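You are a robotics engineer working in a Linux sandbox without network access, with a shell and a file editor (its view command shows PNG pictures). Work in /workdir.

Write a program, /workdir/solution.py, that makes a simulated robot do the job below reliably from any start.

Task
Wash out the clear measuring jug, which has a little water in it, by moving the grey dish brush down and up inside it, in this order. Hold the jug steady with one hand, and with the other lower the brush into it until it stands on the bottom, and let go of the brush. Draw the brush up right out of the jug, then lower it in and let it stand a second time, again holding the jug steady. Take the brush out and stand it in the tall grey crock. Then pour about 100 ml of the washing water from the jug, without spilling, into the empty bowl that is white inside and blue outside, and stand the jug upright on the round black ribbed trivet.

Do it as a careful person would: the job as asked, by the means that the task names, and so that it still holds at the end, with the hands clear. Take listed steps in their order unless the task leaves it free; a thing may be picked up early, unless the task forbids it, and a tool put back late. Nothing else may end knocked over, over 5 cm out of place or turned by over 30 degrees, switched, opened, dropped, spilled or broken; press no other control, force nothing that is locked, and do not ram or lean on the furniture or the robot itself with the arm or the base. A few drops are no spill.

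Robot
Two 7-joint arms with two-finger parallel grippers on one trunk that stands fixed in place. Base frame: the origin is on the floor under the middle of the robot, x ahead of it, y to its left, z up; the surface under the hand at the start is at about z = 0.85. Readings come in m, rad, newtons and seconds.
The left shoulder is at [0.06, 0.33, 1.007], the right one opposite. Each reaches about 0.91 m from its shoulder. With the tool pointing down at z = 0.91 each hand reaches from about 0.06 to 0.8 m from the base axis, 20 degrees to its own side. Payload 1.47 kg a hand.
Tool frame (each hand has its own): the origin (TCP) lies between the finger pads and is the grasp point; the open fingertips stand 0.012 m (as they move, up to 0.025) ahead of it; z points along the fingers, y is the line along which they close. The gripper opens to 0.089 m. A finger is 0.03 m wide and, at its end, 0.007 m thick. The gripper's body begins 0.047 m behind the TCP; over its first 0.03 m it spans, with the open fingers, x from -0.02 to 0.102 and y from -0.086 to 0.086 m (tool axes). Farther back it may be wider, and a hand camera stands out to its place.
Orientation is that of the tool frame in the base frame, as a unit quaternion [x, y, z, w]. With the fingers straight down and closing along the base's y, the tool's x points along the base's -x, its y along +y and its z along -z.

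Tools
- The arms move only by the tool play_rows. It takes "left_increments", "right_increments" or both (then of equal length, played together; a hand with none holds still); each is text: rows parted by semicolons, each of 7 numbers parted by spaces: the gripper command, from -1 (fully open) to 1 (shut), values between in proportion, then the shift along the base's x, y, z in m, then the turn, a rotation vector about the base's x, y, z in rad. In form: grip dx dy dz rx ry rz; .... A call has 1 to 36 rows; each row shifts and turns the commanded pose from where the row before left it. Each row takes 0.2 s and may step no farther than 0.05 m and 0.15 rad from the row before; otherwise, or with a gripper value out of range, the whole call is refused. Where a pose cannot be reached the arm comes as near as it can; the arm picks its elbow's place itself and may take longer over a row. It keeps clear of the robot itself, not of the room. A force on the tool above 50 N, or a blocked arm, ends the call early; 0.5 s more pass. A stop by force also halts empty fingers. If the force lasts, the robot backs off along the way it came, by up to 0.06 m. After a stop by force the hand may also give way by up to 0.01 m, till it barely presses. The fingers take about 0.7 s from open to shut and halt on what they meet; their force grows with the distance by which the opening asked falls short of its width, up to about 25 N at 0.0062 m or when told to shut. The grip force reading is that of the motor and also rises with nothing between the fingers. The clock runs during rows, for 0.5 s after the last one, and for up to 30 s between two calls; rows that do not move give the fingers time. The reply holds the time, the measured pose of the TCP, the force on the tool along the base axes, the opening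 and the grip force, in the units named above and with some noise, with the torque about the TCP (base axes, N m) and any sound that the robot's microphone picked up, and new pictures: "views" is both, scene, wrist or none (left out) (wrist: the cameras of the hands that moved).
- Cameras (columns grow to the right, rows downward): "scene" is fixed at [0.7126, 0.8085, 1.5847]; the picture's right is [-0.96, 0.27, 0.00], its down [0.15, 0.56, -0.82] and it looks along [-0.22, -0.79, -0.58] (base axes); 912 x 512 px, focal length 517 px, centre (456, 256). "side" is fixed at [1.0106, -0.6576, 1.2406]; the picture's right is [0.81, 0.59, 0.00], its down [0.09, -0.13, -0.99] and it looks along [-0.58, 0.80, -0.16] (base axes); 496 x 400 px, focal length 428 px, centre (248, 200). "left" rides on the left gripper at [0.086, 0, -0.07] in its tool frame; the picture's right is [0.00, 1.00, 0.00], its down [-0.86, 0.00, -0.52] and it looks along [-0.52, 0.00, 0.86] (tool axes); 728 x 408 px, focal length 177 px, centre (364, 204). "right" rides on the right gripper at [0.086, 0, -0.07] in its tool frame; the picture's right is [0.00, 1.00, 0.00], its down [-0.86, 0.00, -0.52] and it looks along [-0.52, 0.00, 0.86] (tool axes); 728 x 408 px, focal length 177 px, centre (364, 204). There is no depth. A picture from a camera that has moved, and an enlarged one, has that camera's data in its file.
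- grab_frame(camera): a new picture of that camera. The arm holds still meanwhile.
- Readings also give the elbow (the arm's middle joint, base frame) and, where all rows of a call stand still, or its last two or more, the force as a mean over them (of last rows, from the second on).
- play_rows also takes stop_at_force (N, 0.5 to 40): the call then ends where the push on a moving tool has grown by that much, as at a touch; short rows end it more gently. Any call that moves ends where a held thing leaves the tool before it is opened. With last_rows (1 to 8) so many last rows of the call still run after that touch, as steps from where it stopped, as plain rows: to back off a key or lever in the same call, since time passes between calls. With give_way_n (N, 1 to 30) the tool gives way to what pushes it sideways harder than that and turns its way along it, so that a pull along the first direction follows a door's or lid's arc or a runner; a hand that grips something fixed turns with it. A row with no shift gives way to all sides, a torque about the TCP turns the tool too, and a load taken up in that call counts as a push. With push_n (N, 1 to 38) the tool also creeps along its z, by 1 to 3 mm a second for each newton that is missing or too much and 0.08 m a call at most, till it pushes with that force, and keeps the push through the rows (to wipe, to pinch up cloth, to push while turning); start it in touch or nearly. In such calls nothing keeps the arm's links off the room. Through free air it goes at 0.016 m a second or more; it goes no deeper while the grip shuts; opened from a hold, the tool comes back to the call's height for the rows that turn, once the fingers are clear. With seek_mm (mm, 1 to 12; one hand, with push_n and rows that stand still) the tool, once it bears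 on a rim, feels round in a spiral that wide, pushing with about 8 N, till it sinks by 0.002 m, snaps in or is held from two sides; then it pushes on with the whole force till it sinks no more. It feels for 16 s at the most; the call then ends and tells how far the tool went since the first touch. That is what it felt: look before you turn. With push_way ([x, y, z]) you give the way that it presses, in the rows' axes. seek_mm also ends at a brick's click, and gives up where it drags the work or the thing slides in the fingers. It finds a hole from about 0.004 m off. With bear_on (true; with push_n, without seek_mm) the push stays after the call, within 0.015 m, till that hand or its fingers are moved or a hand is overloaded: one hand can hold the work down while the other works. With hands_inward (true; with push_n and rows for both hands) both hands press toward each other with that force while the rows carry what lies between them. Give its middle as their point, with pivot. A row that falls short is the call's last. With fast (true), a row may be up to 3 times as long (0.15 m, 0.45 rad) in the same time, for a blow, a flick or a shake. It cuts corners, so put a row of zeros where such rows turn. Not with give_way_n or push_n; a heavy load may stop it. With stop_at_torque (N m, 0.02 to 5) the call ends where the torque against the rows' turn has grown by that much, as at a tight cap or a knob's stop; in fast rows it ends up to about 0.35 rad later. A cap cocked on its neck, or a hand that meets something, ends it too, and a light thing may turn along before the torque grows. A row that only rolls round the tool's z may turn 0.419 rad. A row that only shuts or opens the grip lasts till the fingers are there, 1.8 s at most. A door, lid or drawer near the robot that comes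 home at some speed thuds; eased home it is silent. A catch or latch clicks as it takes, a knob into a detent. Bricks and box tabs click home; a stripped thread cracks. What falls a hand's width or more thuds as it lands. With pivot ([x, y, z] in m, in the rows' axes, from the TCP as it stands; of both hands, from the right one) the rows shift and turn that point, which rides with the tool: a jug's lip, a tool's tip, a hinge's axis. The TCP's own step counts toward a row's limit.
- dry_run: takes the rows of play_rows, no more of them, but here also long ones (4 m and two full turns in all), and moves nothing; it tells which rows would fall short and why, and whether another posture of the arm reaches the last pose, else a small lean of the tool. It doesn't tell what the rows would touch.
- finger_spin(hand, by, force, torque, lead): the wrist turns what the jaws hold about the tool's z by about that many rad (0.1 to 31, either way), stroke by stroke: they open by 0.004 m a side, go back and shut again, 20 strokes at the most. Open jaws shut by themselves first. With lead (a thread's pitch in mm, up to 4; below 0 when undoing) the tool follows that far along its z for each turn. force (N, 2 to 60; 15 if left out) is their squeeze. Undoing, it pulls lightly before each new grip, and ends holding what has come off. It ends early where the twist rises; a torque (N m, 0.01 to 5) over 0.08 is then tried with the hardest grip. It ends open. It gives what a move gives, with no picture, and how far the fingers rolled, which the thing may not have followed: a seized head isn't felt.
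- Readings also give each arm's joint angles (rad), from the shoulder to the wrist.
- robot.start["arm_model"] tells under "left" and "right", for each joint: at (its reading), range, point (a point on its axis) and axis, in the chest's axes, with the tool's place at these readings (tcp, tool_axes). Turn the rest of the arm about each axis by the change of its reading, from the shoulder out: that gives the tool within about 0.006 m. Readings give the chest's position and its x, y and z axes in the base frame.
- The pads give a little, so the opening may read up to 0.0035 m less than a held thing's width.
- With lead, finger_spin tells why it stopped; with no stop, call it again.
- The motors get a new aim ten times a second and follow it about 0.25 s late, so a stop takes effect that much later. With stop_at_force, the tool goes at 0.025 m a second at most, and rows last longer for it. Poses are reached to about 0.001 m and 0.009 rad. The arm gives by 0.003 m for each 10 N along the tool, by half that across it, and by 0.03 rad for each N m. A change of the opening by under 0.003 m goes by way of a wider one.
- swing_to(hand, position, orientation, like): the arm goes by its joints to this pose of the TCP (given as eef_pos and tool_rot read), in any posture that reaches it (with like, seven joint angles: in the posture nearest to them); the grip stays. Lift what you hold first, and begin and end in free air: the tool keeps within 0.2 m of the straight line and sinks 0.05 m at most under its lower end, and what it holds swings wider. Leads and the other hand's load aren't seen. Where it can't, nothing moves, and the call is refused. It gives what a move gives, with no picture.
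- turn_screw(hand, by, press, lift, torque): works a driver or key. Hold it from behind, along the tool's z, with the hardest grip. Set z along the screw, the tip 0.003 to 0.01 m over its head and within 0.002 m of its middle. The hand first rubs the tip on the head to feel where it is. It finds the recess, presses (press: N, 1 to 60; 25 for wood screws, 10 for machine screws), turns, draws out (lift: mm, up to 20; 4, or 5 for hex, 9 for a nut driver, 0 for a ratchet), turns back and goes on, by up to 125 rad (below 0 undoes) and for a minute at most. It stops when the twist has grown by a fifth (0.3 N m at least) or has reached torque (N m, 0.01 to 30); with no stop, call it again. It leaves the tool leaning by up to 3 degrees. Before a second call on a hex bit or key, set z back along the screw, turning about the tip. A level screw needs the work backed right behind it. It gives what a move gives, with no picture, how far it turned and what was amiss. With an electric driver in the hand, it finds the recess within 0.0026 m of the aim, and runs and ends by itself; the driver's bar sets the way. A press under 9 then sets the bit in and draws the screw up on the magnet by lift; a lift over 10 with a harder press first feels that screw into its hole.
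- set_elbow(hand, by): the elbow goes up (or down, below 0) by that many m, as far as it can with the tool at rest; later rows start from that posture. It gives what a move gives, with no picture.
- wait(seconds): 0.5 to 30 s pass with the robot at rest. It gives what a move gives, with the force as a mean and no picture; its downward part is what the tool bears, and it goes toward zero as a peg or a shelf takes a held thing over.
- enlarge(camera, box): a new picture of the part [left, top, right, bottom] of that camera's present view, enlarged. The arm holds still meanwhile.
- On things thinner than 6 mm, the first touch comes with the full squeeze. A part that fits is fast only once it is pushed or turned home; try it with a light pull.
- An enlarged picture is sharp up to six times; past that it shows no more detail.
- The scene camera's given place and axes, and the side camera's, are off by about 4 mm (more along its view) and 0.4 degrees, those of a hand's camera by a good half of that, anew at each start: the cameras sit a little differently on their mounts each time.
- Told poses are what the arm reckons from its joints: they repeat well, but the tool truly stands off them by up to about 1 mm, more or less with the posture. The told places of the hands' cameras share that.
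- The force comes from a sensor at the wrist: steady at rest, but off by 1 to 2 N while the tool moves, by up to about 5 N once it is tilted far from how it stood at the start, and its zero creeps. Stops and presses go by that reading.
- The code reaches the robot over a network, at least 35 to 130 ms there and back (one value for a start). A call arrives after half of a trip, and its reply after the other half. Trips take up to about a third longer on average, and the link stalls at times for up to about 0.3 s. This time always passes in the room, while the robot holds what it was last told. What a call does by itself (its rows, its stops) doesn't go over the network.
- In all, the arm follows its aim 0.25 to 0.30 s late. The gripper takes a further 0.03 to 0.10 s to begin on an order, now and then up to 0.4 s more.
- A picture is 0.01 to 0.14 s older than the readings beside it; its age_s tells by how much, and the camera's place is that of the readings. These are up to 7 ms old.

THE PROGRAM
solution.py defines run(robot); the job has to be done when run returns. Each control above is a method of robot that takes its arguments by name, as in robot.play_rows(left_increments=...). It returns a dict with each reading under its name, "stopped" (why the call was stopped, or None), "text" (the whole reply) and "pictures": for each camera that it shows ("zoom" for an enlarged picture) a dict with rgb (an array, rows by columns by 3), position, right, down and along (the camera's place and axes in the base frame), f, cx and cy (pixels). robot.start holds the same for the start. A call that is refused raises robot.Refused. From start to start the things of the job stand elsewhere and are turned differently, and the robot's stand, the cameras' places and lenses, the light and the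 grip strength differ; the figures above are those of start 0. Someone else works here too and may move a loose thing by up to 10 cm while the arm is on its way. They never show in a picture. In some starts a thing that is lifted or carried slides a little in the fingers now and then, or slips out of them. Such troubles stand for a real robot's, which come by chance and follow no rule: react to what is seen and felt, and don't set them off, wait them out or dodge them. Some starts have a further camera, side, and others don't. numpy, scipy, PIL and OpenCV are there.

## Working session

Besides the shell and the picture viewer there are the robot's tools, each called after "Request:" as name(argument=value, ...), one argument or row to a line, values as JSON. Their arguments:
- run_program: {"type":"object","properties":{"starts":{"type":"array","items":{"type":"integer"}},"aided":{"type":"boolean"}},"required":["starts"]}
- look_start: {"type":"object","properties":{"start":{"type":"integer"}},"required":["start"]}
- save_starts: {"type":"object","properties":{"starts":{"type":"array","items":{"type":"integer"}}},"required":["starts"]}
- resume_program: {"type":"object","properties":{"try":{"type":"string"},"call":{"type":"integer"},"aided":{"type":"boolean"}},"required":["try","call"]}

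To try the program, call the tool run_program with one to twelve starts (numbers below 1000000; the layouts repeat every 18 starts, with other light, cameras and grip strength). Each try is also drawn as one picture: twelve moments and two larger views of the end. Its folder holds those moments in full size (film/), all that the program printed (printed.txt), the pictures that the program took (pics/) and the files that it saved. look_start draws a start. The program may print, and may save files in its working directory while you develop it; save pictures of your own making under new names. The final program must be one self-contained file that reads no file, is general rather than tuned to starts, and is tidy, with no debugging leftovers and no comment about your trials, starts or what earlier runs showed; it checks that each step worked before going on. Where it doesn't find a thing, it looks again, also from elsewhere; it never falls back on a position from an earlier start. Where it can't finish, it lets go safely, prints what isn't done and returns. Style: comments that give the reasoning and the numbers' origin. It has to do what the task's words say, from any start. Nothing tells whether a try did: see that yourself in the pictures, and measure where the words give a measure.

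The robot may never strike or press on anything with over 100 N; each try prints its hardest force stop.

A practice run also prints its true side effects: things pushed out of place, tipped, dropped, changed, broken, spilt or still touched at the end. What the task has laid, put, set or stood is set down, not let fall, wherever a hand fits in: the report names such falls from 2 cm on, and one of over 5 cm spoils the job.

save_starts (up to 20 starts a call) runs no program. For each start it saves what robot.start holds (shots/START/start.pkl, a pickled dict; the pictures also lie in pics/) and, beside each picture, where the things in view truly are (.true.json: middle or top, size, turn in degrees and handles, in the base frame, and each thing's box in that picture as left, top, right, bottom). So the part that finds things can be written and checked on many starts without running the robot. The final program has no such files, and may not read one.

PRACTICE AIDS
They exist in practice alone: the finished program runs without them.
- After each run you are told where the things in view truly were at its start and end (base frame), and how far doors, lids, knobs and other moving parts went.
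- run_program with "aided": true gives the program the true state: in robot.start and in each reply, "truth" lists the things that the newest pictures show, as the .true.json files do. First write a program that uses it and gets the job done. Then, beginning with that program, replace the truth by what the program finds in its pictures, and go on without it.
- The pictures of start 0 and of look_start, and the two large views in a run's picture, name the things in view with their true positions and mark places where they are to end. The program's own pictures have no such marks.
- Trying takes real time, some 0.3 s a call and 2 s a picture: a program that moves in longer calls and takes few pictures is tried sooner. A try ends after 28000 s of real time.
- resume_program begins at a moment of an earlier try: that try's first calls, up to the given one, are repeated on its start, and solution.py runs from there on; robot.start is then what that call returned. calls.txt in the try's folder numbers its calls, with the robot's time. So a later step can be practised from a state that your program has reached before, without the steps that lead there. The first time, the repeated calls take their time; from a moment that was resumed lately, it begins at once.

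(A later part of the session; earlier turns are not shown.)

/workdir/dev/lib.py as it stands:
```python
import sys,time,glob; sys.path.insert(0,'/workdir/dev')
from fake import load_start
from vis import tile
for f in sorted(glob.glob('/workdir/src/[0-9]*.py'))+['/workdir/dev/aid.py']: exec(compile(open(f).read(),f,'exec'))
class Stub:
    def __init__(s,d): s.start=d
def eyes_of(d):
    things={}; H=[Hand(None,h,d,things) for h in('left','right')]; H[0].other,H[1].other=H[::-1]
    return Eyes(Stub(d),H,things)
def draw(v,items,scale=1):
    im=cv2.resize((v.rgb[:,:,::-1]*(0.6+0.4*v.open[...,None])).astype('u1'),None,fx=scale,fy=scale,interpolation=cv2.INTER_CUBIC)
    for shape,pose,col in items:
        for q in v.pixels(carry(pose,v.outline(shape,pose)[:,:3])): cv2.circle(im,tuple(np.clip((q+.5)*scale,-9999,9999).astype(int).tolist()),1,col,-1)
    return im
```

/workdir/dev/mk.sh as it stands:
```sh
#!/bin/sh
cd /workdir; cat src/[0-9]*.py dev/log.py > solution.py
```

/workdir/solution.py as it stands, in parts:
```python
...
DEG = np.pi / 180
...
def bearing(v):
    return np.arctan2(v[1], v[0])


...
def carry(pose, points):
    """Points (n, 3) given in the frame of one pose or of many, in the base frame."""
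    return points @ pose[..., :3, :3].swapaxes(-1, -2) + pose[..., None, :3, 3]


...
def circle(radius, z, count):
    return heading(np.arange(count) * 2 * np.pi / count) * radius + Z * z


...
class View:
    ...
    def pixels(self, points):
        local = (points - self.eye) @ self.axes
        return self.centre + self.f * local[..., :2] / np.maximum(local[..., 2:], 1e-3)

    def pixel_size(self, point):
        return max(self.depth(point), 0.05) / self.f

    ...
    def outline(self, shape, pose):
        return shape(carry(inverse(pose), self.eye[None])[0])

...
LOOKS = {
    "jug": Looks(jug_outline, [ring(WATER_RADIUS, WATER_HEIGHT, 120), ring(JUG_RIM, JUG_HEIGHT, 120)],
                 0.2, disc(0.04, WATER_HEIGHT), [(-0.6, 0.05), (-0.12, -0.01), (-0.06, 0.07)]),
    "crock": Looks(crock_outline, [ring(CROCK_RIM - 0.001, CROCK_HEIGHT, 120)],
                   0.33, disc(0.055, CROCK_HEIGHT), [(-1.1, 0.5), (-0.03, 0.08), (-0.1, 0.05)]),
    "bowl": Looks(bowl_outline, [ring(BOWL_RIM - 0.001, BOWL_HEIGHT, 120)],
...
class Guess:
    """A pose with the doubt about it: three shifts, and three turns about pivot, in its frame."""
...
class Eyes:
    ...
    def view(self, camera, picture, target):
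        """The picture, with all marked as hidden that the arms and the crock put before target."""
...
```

```bash
cd /workdir; cat runs/008_start3/log.txt | sed 's/_run>//; s/gaps //' | cut -c1-210
```

```text
   look 0 survey [['crock', 'bowl', 'trivet', 'jug', 'brush']] ['scene', 'left', 'right'] 7.2s None
   look 1 locate ['brush'] ['scene', 'left', 'right'] 1.3s None
10.6 play_rows wash>take_brush>set_gap 0.0888 0.05 F [0.0, 0.0, 0.1] [0.1, -0.2, -0.2]  
12.2 swing_to take_brush>reach_lying_brush>approach>begin>park>begin>travel 0.0888 0.05 F [0.3, -0.1, 0.3] [0.5, -0.2, -0.2]  
14.8 swing_to wash>take_brush>reach_lying_brush>approach>begin>begin>travel 0.0888 0.05 F [0.3, -0.1, 0.3] [0.0, 0.3, 0.2]  
   look 2 locate ['brush'] ['scene', 'left', 'right'] 1.3s None
18.6 play_rows wash>take_brush>move 0.0888 0.05 F [0.2, -0.2, 0.4] [-0.1, -0.1, 0.0]  
20.1 play_rows wash>take_brush>take>grip>set_gap 0.0888 0.0248 F [0.2, -0.1, 0.4] [0.2, 0.2, 0.1]  
22.1 play_rows wash>take_brush>move 0.0888 0.0 F [0.2, 0.0, 0.4] [0.2, 0.1, -0.3]  
23.6 play_rows _run_code>recover>set_gap 0.0888 0.03 F [0.1, 0.0, 0.1] [0.2, 0.0, -0.1]  
24.5 play_rows recover>back_off>move 0.0888 0.03 F [0.2, 0.4, 0.1] [0.1, 0.2, -0.3]  
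26.8 swing_to recover>park>begin>travel 0.0888 0.03 F [0.1, 0.2, 0.2] [0.3, 0.3, -0.1]  
28.1 play_rows _run_code>recover>set_gap 0.058 0.03 F [0.3, 0.1, 0.4] [0.1, 0.1, 0.2]  
29.1 play_rows recover>park>begin>move 0.058 0.03 F [0.4, 0.0, 0.2] [0.1, 0.2, 0.2]  
   look 3 locate ['brush'] ['scene', 'left', 'right'] 1.2s None
32.0 play_rows wash>take_brush>set_gap 0.058 0.05 F [0.6, -0.1, 0.3] [0.1, 0.0, 0.1]  
33.1 play_rows reach_lying_brush>approach>begin>park>begin>move 0.058 0.05 F [0.2, -0.2, 0.1] [0.1, 0.0, -0.1]  
35.5 swing_to wash>take_brush>reach_lying_brush>approach>begin>begin>travel 0.058 0.05 F [0.2, 0.0, 0.5] [0.1, -0.1, -0.1]  
   look 4 locate ['brush'] ['scene', 'left', 'right'] 1.0s None
38.9 play_rows wash>take_brush>move 0.058 0.05 F [0.6, 0.4, 0.2] [0.2, -0.1, 0.1]  
40.4 play_rows wash>take_brush>take>grip>set_gap 0.058 0.0248 F [0.6, 0.3, 0.3] [0.1, -0.3, -0.2]  
42.3 play_rows wash>take_brush>move 0.058 0.0248 F [0.5, 0.0, 0.1] [0.2, 0.3, -0.9]  
   look 5 locate ['jug'] ['scene'] 0.6s None
44.5 play_rows steady_jug>close_in_on_jug>approach>begin>begin>move 0.058 0.0248 F [0.2, 0.1, 0.0] [0.1, 0.2, -0.7]  
48.3 swing_to wash>steady_jug>close_in_on_jug>approach>begin>begin>travel 0.058 0.0248 F [0.1, -0.1, -0.1] [0.0, 0.1, -0.5]  
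   look 6 locate ['jug'] ['scene', 'left'] 0.7s None
51.6 play_rows wash>steady_jug>close_in_on_jug>move 0.058 0.0248 F [-0.1, 0.7, 0.2] [-0.1, -0.1, -0.9]  
53.0 play_rows wash>steady_jug>grip>set_gap 0.0216 0.0248 F [0.0, 0.1, 0.1] [0.0, -0.2, -0.8]  
57.6 swing_to wash>stand_brush>bring_brush_over>begin>travel 0.0216 0.0248 F [0.4, 0.5, -0.3] [0.1, 0.1, -0.7]  
   look 7 check ['brush_outline'] ['scene', 'right'] 0.3s pose
59.3 play_rows wash>stand_brush>bring_brush_over>begin>move 0.0216 0.0248 F [0.2, 0.2, -0.1] [-0.1, 0.0, -0.4]  
61.1 play_rows wash>stand_brush>move 0.0216 0.0248 F [-0.1, 0.3, 0.2] [-0.1, 0.1, 0.0]  
64.2 play_rows wash>stand_brush>move 0.0216 0.0248 F [0.0, 0.7, 0.2] [0.8, -0.4, -0.4]  
66.9 play_rows wash>stand_brush>touch_down>move 0.0216 0.0248 F [-0.1, 0.4, 0.1] [0.9, -0.1, 0.5] stopped in row 11 (right hand): the force on the tool changed by as much as was asked; the commanded pose now li
68.4 play_rows wash>stand_brush>let_go>set_gap 0.0216 0.05 F [0.1, 0.2, 0.0] [0.1, 0.1, 0.1]  
69.6 play_rows wash>stand_brush>back_off>move 0.0216 0.05 F [0.2, 0.1, -0.3] [0.3, -0.2, 0.0]  
71.2 wait _run_module_as_main>_run_code>wash>stand_brush 0.0216 0.05 F [0.3, 0.4, -0.1] [0.1, -0.1, 0.0]  
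   look 8 standing_brush ['jug'] ['scene', 'left', 'right'] 0.5s pose
   look 9 standing_brush ['jug'] ['scene', 'left', 'right'] 0.5s pose
74.5 play_rows wash>take_brush>reach_standing_brush>begin>move 0.0216 0.05 F [0.5, 0.8, -0.4] [0.0, -0.1, 0.1]  
76.3 play_rows wash>take_brush>move 0.0216 0.05 F [0.2, 1.0, 0.3] [0.0, 0.0, 0.3]  
77.8 play_rows wash>take_brush>take>grip>set_gap 0.0216 0.0239 F [0.2, 0.7, -0.1] [1.0, 0.6, 2.6]  
81.5 play_rows wash>take_brush>move 0.0216 0.0239 F [0.1, 0.2, -0.2] [0.1, -0.1, -0.4]  
82.4 play_rows wash>stand_brush>bring_brush_over>begin>move 0.0216 0.0239 F [0.2, 0.2, 0.1] [-0.1, 0.0, -0.3]  
   look 10 check ['brush_outline'] ['scene', 'right'] 0.3s pose
84.0 play_rows wash>stand_brush>bring_brush_over>begin>move 0.0216 0.0239 F [0.3, 0.0, 0.1] [0.3, -0.2, -0.2]  
85.8 play_rows wash>stand_brush>move 0.0216 0.0239 F [0.2, 0.3, 0.0] [0.1, -0.1, -0.2]  
89.1 play_rows wash>stand_brush>move 0.0216 0.0239 F [0.1, 0.5, -0.1] [-0.4, 0.4, -0.6]  
91.9 play_rows wash>stand_brush>touch_down>move 0.0216 0.0239 F [0.3, -0.1, 0.3] [-1.0, 0.7, 0.0] stopped in row 11 (right hand): the force on the tool changed by as much as was asked; the commanded pose now li
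93.6 play_rows wash>stand_brush>let_go>set_gap 0.0216 0.05 F [0.2, 0.2, 0.1] [-0.2, 0.0, 0.3]  
95.0 play_rows wash>stand_brush>back_off>move 0.0216 0.05 F [0.0, 0.6, 0.1] [0.1, 0.2, 0.3]  
96.5 wait _run_module_as_main>_run_code>wash>stand_brush 0.0216 0.05 F [0.1, 0.7, 0.2] [-0.2, 0.1, 0.2]  
   look 11 standing_brush ['jug'] ['left', 'right'] 0.3s pose
   look 12 locate ['crock'] ['scene', 'right'] 0.3s None
   look 13 standing_brush ['jug'] ['left', 'right'] 0.3s pose
99.3 play_rows put_brush_away>take_brush>reach_standing_brush>begin>move 0.0216 0.05 F [-0.2, 0.9, -0.1] [0.3, -0.6, 0.5]  
101.1 play_rows put_brush_away>take_brush>move 0.0216 0.05 F [-0.4, 0.8, 0.1] [0.2, 0.1, 0.2]  
102.6 play_rows put_brush_away>take_brush>take>grip>set_gap 0.0216 0.016 F [0.0, -0.1, 0.2] [0.4, 1.5, 3.1]  
106.4 play_rows put_brush_away>take_brush>move 0.0216 0.0155 F [-0.5, 0.2, 0.1] [-0.1, -0.2, -0.3]  
108.1 swing_to put_brush_away>stand_brush>bring_brush_over>begin>travel 0.0216 0.0155 F [-0.5, 1.1, 0.5] [0.2, -0.1, -0.8]  
   look 14 locate ['crock'] ['scene'] 0.2s None
   look 15 check ['brush_outline'] ['scene', 'right'] 0.4s pose
110.0 play_rows put_brush_away>stand_brush>bring_brush_over>begin>move 0.0216 0.0155 F [-0.2, 0.4, 0.3] [0.0, -0.2, -0.7]  
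111.8 play_rows put_brush_away>stand_brush>move 0.0216 0.0155 F [-0.3, 0.5, 0.1] [0.5, -0.1, -0.3]  
   look 16 locate ['crock'] ['scene'] 0.2s None
115.0 play_rows put_brush_away>stand_brush>move 0.0216 0.0155 F [-0.2, 1.0, 0.0] [0.1, -0.1, -0.4]  
117.6 play_rows put_brush_away>stand_brush>touch_down>move 0.0216 0.0155 F [0.2, 0.3, -0.1] [0.3, -0.1, 0.5] stopped in row 10 (right hand): the force on the tool changed by as much as was asked; the commanded 
119.1 play_rows put_brush_away>stand_brush>let_go>set_gap 0.0216 0.0496 F [-0.1, 0.6, 0.0] [-0.1, 0.1, 0.4]  
120.4 play_rows put_brush_away>stand_brush>back_off>move 0.0216 0.0496 F [-0.4, 0.7, -0.1] [0.2, 0.1, 0.3]  
122.0 wait _run_module_as_main>_run_code>put_brush_away>stand_brush 0.0216 0.0496 F [-0.2, 0.7, -0.3] [0.2, 0.0, 0.3]  
   look 17 standing_brush ['crock'] ['scene', 'right'] 0.3s pose
123.9 play_rows pour>free_jug>let_go>set_gap 0.0584 0.0496 F [0.0, 0.3, -0.3] [0.2, 0.1, 0.2]  
125.2 play_rows pour>free_jug>back_off>move 0.0584 0.0496 F [-0.3, 0.1, -0.3] [0.0, -0.3, 0.4]  
126.9 swing_to pour>park>begin>travel 0.0584 0.0496 F [0.3, 0.3, 0.1] [0.3, -0.2, 0.1]  
129.0 swing_to pour>park>begin>travel 0.0584 0.0496 F [-0.1, 0.1, 0.0] [-0.2, 0.0, -0.3]  
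130.9 swing_to pour>park>begin>travel 0.0584 0.0496 F [0.2, -0.1, -0.2] [-0.2, -0.3, 0.0]  
132.2 swing_to pour>park>begin>travel 0.0584 0.0496 F [-0.5, 0.1, -0.1] [0.0, -0.1, 0.1]  
   look 18 locate ['jug'] ['scene', 'left', 'right'] 0.9s None
137.0 swing_to take_jug>close_in_on_jug>approach>begin>begin>travel 0.0584 0.0496 F [0.7, -0.6, -0.1] [0.2, 0.0, -0.1]  
   look 19 locate ['jug'] ['scene', 'left', 'right'] 1.0s None
139.8 play_rows pour>take_jug>close_in_on_jug>set_gap 0.0405 0.0496 F [0.4, -0.5, -0.2] [0.1, 0.3, 0.0]  
142.3 play_rows pour>take_jug>close_in_on_jug>move 0.0405 0.0496 F [0.5, 0.0, 0.1] [0.3, -0.1, 0.0]  
144.5 play_rows pour>take_jug>take>grip>set_gap 0.0064 0.0496 F [0.7, 0.2, -0.1] [0.2, -0.1, 0.1]  
147.1 play_rows pour>take_jug>move 0.0 0.0496 F [0.3, -0.4, 0.2] [0.3, -0.3, 0.3] stopped in row 5 (left hand): the held thing left the tool; the commanded pose is now the measured one 
147.8 play_rows _run_code>recover>set_gap 0.0 0.0575 F [0.4, -0.2, 0.2] [0.3, -0.2, 0.2] stopped in row 1 (left hand): the held thing left the tool; the commanded pose is now the measured one 
148.7 play_rows recover>park>begin>move 0.0 0.0575 F [0.3, -0.3, 0.1] [0.4, -0.1, 0.3]  
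150.0 play_rows _run_code>recover>set_gap 0.03 0.0575 F [0.3, -0.3, 0.3] [0.3, 0.0, 0.2]  
151.0 play_rows recover>back_off>move 0.03 0.0575 F [0.6, -0.2, 0.3] [0.3, 0.1, 0.3]  
153.0 swing_to recover>park>begin>travel 0.03 0.0575 F [0.3, -0.6, 0.1] [0.3, -0.1, 0.0]  
154.7 swing_to recover>park>begin>travel 0.03 0.0575 F [0.1, -0.2, 0.1] [-0.1, 0.2, 0.3]  
155.6 play_rows pour>park>begin>move 0.03 0.0575 F [0.3, -0.2, 0.5] [0.1, 0.3, 0.2]  
   look 20 locate ['jug'] ['scene', 'left', 'right'] 0.9s None
160.7 swing_to take_jug>close_in_on_jug>approach>begin>begin>travel 0.03 0.0575 F [0.3, 0.3, 0.0] [0.2, 0.1, 0.1]  
   look 21 locate ['jug'] ['scene', 'left', 'right'] 1.1s None
163.3 play_rows close_in_on_jug>approach>begin>begin>move 0.03 0.0575 F [0.3, 0.0, -0.2] [0.3, 0.1, 0.2]  
   look 22 locate ['jug'] ['scene', 'left', 'right'] 1.0s None
165.8 play_rows pour>take_jug>close_in_on_jug>set_gap 0.04 0.0575 F [0.1, 0.2, -0.1] [0.2, -0.1, 0.2]  
168.1 play_rows pour>take_jug>close_in_on_jug>move 0.04 0.0575 F [0.1, 0.1, -0.2] [0.0, 0.0, 0.2]  
169.6 play_rows pour>take_jug>take>grip>set_gap 0.0084 0.0575 F [0.6, 0.0, 0.1] [0.1, 0.2, 0.3]  
171.3 play_rows pour>take_jug>move 0.0084 0.0575 F [0.3, -0.2, -2.7] [0.1, 0.1, -0.1]  
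175.3 play_rows pour>begin>move 0.0084 0.0575 F [0.8, -0.4, -2.9] [-0.1, 0.0, 0.1]  
   look 23 locate ['bowl'] ['scene', 'left', 'right'] 0.3s None
   look 24 check ['jug_outline'] ['scene', 'left'] 0.5s pose
180.3 play_rows _run_code>pour>move 0.0084 0.0575 F [0.4, -0.3, -2.5] [0.2, 0.4, 0.2]  
   look 25 locate ['bowl'] ['scene', 'left', 'right'] 0.4s None
   look 26 check ['drained_jug_outline'] ['scene', 'left'] 0.4s pose
185.2 play_rows _run_code>pour>move 0.0084 0.0575 F [1.0, -0.4, -2.4] [0.0, 0.1, -0.2]  
188.3 wait _run_module_as_main>_run_code>pour 0.0084 0.0575 F [0.9, -0.3, -2.1] [0.3, 0.0, 0.0]  
   look 27 water_in_bowl [] ['scene', 'left', 'right'] 0.3s 33.39396247553528
190.8 play_rows _run_code>pour>move 0.0084 0.0575 F [0.5, -0.2, -1.4] [0.1, 0.5, 0.3]  
193.9 wait _run_module_as_main>_run_code>pour 0.0084 0.0575 F [0.6, -0.2, -1.6] [0.1, 0.4, 0.3]  
   look 28 water_in_bowl [] ['scene', 'left', 'right'] 0.3s 79.93230726428837
195.6 play_rows _run_code>pour>move 0.0084 0.0575 F [0.3, -0.1, -1.2] [0.0, 0.1, 0.3]  
198.7 wait _run_module_as_main>_run_code>pour 0.0084 0.0575 F [0.4, 0.1, -1.2] [0.0, -0.1, 0.2]  
   look 29 water_in_bowl [] ['scene', 'left', 'right'] 0.3s 87.89758650058556
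200.4 play_rows _run_code>pour>move 0.0084 0.0575 F [0.3, -0.2, -1.8] [0.2, -0.2, 0.2]  
203.6 wait _run_module_as_main>_run_code>pour 0.0084 0.0575 F [0.0, -0.4, -1.3] [0.1, -0.1, 0.3]  
   look 30 water_in_bowl [] ['scene', 'left', 'right'] 0.3s 121.02421018049334
208.4 play_rows _run_code>pour>move 0.0084 0.0575 F [0.2, -0.1, -1.9] [0.0, -0.1, 0.3]  
   look 31 check ['drained_jug_outline'] ['scene', 'left'] 0.5s pose
214.1 play_rows put_jug_away>approach>begin>begin>move 0.0084 0.0575 F [0.1, -0.1, -1.5] [0.2, -0.1, 0.0]  
   look 32 locate ['trivet'] ['scene', 'left', 'right'] 0.4s None
216.8 play_rows _run_code>put_jug_away>move 0.0084 0.0575 F [0.4, 0.1, -1.8] [0.2, 0.0, 0.0]  
219.1 play_rows put_jug_away>touch_down>move 0.0084 0.0575 F [0.0, 0.3, -0.3] [0.2, 0.1, 0.2] stopped in row 8 (left hand): the force on the tool changed by as much as was asked; the commanded pose now lies on 
220.5 play_rows put_jug_away>free_jug>let_go>set_gap 0.0396 0.0575 F [0.1, 0.4, -0.3] [0.3, 0.0, 0.2]  
222.6 play_rows put_jug_away>free_jug>back_off>move 0.0396 0.0575 F [0.4, 0.4, -0.5] [0.0, 0.2, 0.1]  
224.4 swing_to put_jug_away>park>begin>travel 0.0396 0.0575 F [-0.1, 0.5, -0.6] [0.1, 0.1, 0.1]  
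226.9 swing_to put_jug_away>park>begin>travel 0.0396 0.0575 F [0.8, -0.5, -0.1] [0.1, 0.1, -0.1]  
```

View /workdir/runs/008_start3/film.png

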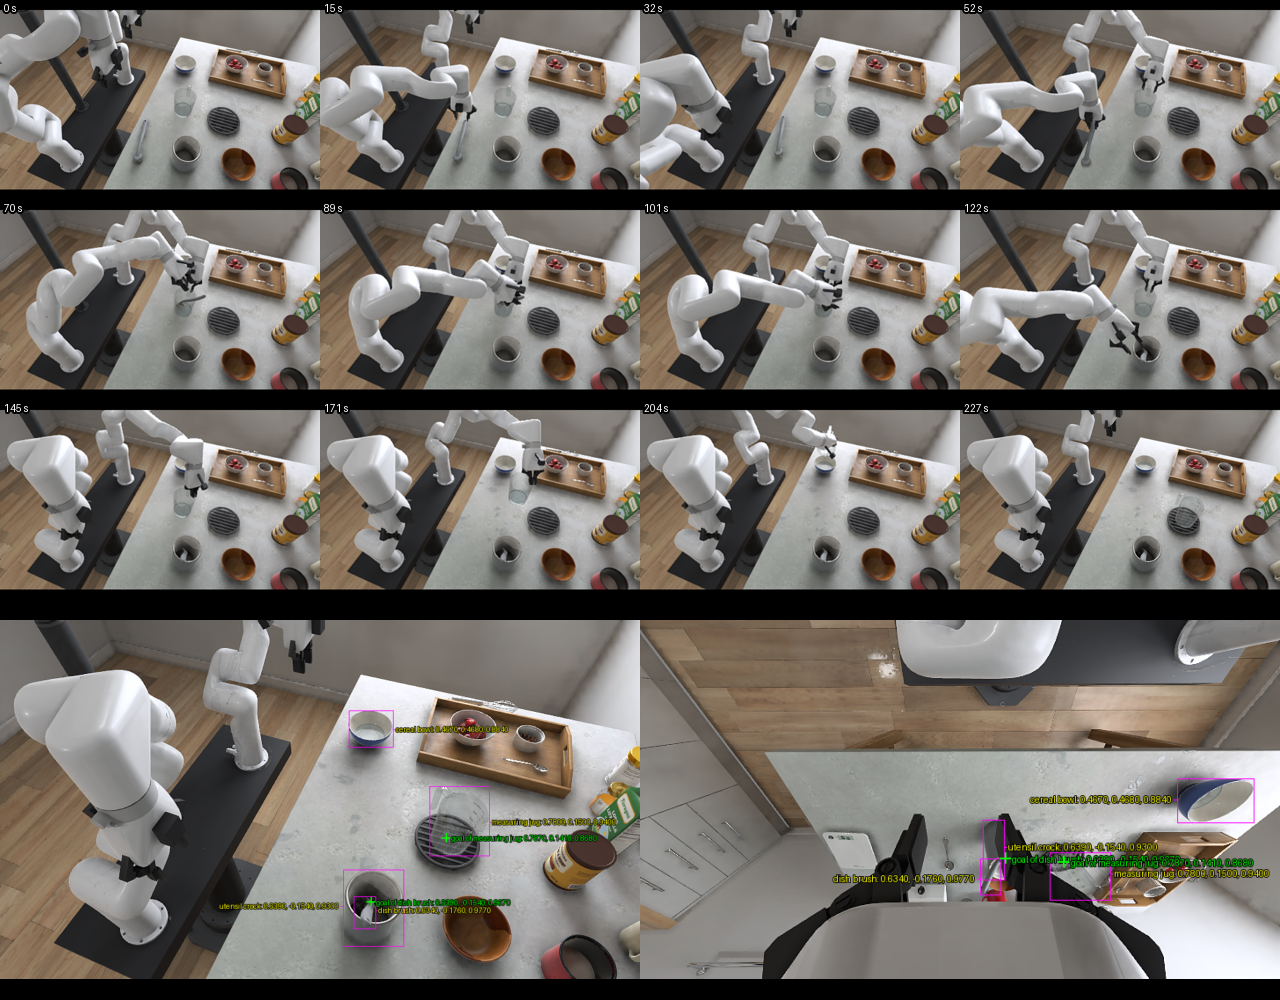

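```bash
cd /workdir/dev; export OMP_NUM_THREADS=1; cat > rp.py <<'E'
# replay recorded looks: rp.py RUN [indices to draw] ; without indices prints errors for all
from lib import *
import lib
def crop(v,items,c,r,size=420):
    sc=size/(2*r/v.pixel_size(c)); o=v.pixels(c); M=np.array([[sc,0,size/2-sc*o[0]],[0,sc,size/2-sc*o[1]]])
    im=cv2.warpAffine((v.rgb[:,:,::-1]*(0.7+0.3*v.open[...,None])).astype('u1'),M,(size,size),flags=cv2.INTER_CUBIC)
    for shape,pose,col in items:
        for q in v.pixels(carry(pose,v.outline(shape,pose)[:,:3])): cv2.circle(im,tuple(np.clip(np.round(M@np.r_[q,1]),-9999,9999).astype(int).tolist()),1,col,-1)
    return im
class Run:
    def __init__(s,name):
        s.dir=glob.glob(f'/workdir/runs/*{name}')[-1]; s.D=pickle.load(open(s.dir+'/rec.pkl','rb')); s.rec=s.D['rec']
    def eyes(s,i):
        r=s.rec[i]; d=dict(r['readings'],pictures=s.D['plain']); e=eyes_of(d); e.things.update(r['things']); e.mounts=dict(r['mounts']); vars(e).update(r['state']); e.V=[]; e.last=None
        for k,(l,h) in r['loads'].items(): e.hands[k].load,e.hands[k].hold=l,h
        pics=[(c,{**p,'rgb':cv2.imdecode(p['rgb'],1)}) for c,p in r['pics']]; used=[]
        def cu(camera,target,radius):
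            k=[j for j,(c,p) in enumerate(pics) if c==camera]; k=[j for j in k if j not in used] or k
            if k: used.append(k[0]); v=e.view(camera,pics[k[0]][1],target); e.V.append(v)
            else: v=e.view(camera,e.plain[camera],target); v.open[:]=0
            return v
        e.close_up=cu; return e,r
    def call(s,i):
        e,r=s.eyes(i); a=[vars(lib)[x] if isinstance(x,str) and x.endswith('outline') else Guess(x['pose'],x['doubt'],x['pivot']) if isinstance(x,dict) else x for x in r['args']]
        try: out=getattr(e,r['name'])(*a)
        except Trouble as t: out=None; print('TROUBLE',t)
        n={'locate':a[0] if a else 0,'survey':'jug','standing_brush':'brush','water_in_bowl':'bowl'}.get(r['name']) or [k for k in LOOKS if k in str(r['args'][0])][0]
        pose=out if np.ndim(out)==2 else e.things.get(n); return e,r,n,pose,out
def err(r,n,pose):
    t=[t for t in r['truth'] if n in t['name']]
    if not t or pose is None: return ''
    t=t[0]; c={'jug':[.0145,0,.0725],'brush':[0,0,.0195],'crock':[0,0,.08],'bowl':[0,0,.034],'trivet':[0,0,.018]}[n]
    o=str(np.round((carry(pose,np.array([c]))[0]-t.get('centre',t.get('top')))*1000).astype(int))
    if n in('jug','brush'): o+=' yaw %.0f/%.0f tilt %.1f/%s'%(bearing(pose[:3,0])/DEG,t['yaw'],np.arccos(min(1,pose[2,2]))/DEG,t.get('tilt'))
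    return o
if __name__=='__main__':
    R=Run(sys.argv[1]); I=[int(x) for x in sys.argv[2:]]; ims=[]; import os
    for i in I or range(1,len(R.rec)):
        e,r,n,pose,out=R.call(i)
        print(i,r['name'],n,'%.2f %d/%d'%(e.last[0],len(e.last[2]),len(e.V)) if isinstance(e.last,tuple) else e.last,'' if np.ndim(out)==2 or r['name']=='locate' else out,err(r,n,pose),'| before '+err(r,n,r['things'].get(n)) if r['name'] not in('locate','water_in_bowl') else '',flush=True)
        if I: ims+=[crop(v,[] if os.environ.get('RAW') else [(LOOKS[n].shape,pose,(0,0,255))],carry(pose,LOOKS[n].shape(Z)[:,:3]).mean(0),float(os.environ.get('R',.15))) for v in e.V]
    if ims:
        ims+=[ims[0]*0]*(-len(ims)%3); cv2.imwrite('../view/z.png',np.vstack([np.hstack(ims[k:k+3]) for k in range(0,len(ims),3)]))
E
(python3 rp.py 008_start3 > /tmp/a.txt 2>&1 & python3 rp.py 008_start16 > /tmp/b.txt 2>&1; wait); cat /tmp/a.txt /tmp/b.txt
```

```text
1 locate brush 0.41 3/3  [-3 -3 -1] yaw -78/-77 tilt 0.0/0 
2 locate brush 0.38 3/3  [-1 -1 -1] yaw -77/-77 tilt 0.0/0 
3 locate brush 0.42 3/3  [-5 -4 -1] yaw -74/-73 tilt 0.0/0 
4 locate brush 0.37 3/3  [-2 -1 -1] yaw -73/-73 tilt 0.0/0 
5 locate jug 0.49 1/1  [-1 -2  0] yaw 89/89 tilt 0.0/0 
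6 locate jug 0.35 2/2  [2 0 0] yaw 89/89 tilt 0.0/0 
7 check brush 0.47 2/2  [18 -5 -5] yaw -15/-16 tilt 94.9/93 | before [0 1 0] yaw -14/-16 tilt 93.2/93
8 standing_brush brush 0.45 3/3  [-3 -1 -9] yaw 167/165 tilt 59.5/59 | before [ 1 -2 -9] yaw 165/165 tilt 60.0/59
9 standing_brush brush 0.45 3/3  [ -3  -3 -12] yaw 168/165 tilt 59.4/59 | before [-3 -1 -9] yaw 167/165 tilt 59.5/59
10 check brush 0.36 2/2  [  5   2 -16] yaw -41/-43 tilt 98.0/97 | before [  5   5 -12] yaw -32/-43 tilt 93.3/97
11 standing_brush brush 0.41 2/2  [ -1   4 -10] yaw 150/151 tilt 61.8/65 | before [ -4   0 -10] yaw 151/151 tilt 60.4/65
12 locate crock 0.51 2/2  [4 6 0] 
13 standing_brush brush 0.41 2/2  [ 0  4 -9] yaw 150/151 tilt 62.0/65 | before [ -1   4 -10] yaw 150/151 tilt 61.8/65
14 locate crock 0.48 1/1  [3 3 0] 
15 check brush 0.37 2/2  [ 10  -4 -12] yaw -90/-116 tilt 94.4/98 | before [12  0 -9] yaw -87/-116 tilt 93.1/98
16 locate crock 0.52 1/1  [2 4 0] 
17 standing_brush brush 0.48 2/2  [ 13 -11  -1] yaw 86/100 tilt 67.3/69 | before [  9   6 -10] yaw 90/100 tilt 62.6/69
18 locate jug 0.35 3/3  [-4 -4  0] yaw 87/89 tilt 0.0/0 
19 locate jug 0.43 3/3  [-3 -3  0] yaw 88/89 tilt 0.0/0 
20 locate jug 0.42 2/3  [-12 -12   0] yaw 72/72 tilt 0.0/0 
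21 locate jug 0.38 3/3  [-3 -3  0] yaw 72/72 tilt 0.0/0 
22 locate jug 0.37 3/3  [-1 -2  0] yaw 73/72 tilt 0.0/0 
23 locate bowl 0.65 3/3  [ -4 -10   0] 
24 check jug 0.43 2/2  [-4 -1  8] yaw 97/97 tilt 1.5/1 | before [ 0 -4  0] yaw 100/97 tilt 0.4/1
25 locate bowl 0.62 2/3  [ -8 -18   0] 
26 check jug 0.27 2/2  [-1 -9  6] yaw 102/98 tilt 61.9/60 | before [-3 -7  4] yaw 98/98 tilt 59.7/60
27 water_in_bowl bowl 0.04638665527295154 33.39396247553528 [ -8 -18   0] 
28 water_in_bowl bowl 0.03619130061222956 79.93230726428837 [ -8 -18   0] 
29 water_in_bowl bowl 0.0402634358700411 87.89758650058556 [ -8 -18   0] 
30 water_in_bowl bowl 0.043057941198349006 121.02421018049334 [ -8 -18   0] 
31 check jug 0.39 2/2  [-4  0  7] yaw 96/96 tilt 2.8/2 | before [-1  1 10] yaw 98/96 tilt 0.4/2
32 locate trivet 0.54 3/3  [-2 -5  0] 
1 locate brush 0.47 3/3  [ 0 -2 -1] yaw 78/78 tilt 0.0/0 
2 locate brush 0.47 3/3  [ 0 -3 -1] yaw 78/78 tilt 0.0/0 
3 locate jug 0.44 2/2  [ 0 -2  0] yaw 2/2 tilt 0.0/0 
4 locate jug 0.39 2/2  [ 0 -3  0] yaw 2/2 tilt 0.0/0 
5 check brush 0.48 2/2  [ 7  3 -1] yaw -153/-153 tilt 85.9/84 | before [14  7  8] yaw 28/-153 tilt 93.5/84
6 standing_brush brush 0.52 3/3  [ 2 -4 -2] yaw 177/177 tilt 62.4/62 | before [ 5  0 -2] yaw 176/177 tilt 65.6/62
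7 standing_brush brush 0.51 3/3  [ 1 -3 -2] yaw 179/177 tilt 60.2/62 | before [ 2 -4 -2] yaw 177/177 tilt 62.4/62
8 check brush 0.46 2/2  [ 2  0 -5] yaw 16/24 tilt 93.4/95 | before [ 2  1 -1] yaw 16/24 tilt 93.3/95
9 standing_brush brush 0.48 3/3  [ 0 -2  1] yaw 153/153 tilt 68.8/69 | before [-5 -3 -2] yaw 161/153 tilt 65.6/69
10 locate crock 0.48 2/3  [ 2 -4  0] 
11 standing_brush brush 0.47 3/3  [ 0 -2 -2] yaw 153/153 tilt 68.9/69 | before [ 0 -2  1] yaw 153/153 tilt 68.8/69
12 locate crock 0.45 1/2  [ 1 -3  0] 
13 check brush 0.44 2/2  [-3  1  2] yaw -16/-4 tilt 92.1/93 | before [ 3 -1 -1] yaw -14/-4 tilt 93.3/93
14 locate crock 0.46 2/2  [-2  1  0] 
15 standing_brush brush 0.53 3/3  [-1  1  8] yaw 163/165 tilt 60.5/63 | before [-4  1  5] yaw 166/165 tilt 62.9/63
16 locate jug 0.43 2/2  [-2  0  0] yaw -0/1 tilt 0.0/0 
17 locate jug 0.41 3/3  [-2  1  0] yaw 0/1 tilt 0.0/0 
18 locate bowl 0.76 3/3  [-3 -3  0] 
19 check jug 0.45 2/2  [-4 -1  1] yaw 100/100 tilt 0.9/1 | before [-2 -2  3] yaw 100/100 tilt 0.2/1
20 locate bowl 0.80 2/2  [-1  0  0] 
21 check jug 0.36 2/2  [-2 -3  1] yaw 101/100 tilt 59.4/59 | before [-2 -3  1] yaw 100/100 tilt 59.9/59
22 water_in_bowl bowl 0.03641650867462154 50.39058464486386 [-1  0  0] 
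23 water_in_bowl bowl 0.03665751435290806 85.76936140203459 [-1  0  0] 
24 water_in_bowl bowl 0.04437883625859799 97.14663003698116 [-1  0  0] 
25 check jug 0.36 2/2  [-4 -1  2] yaw 100/100 tilt 0.6/1 | before [-4 -1  1] yaw 100/100 tilt 0.3/1
26 locate trivet 0.54 3/3  [-1 -1  0] 
```

```bash
cd /workdir/dev; export OMP_NUM_THREADS=1; R=0.13 python3 rp.py 008_start3 20 25 30 26 >/dev/null
```

```text
(no output)
```

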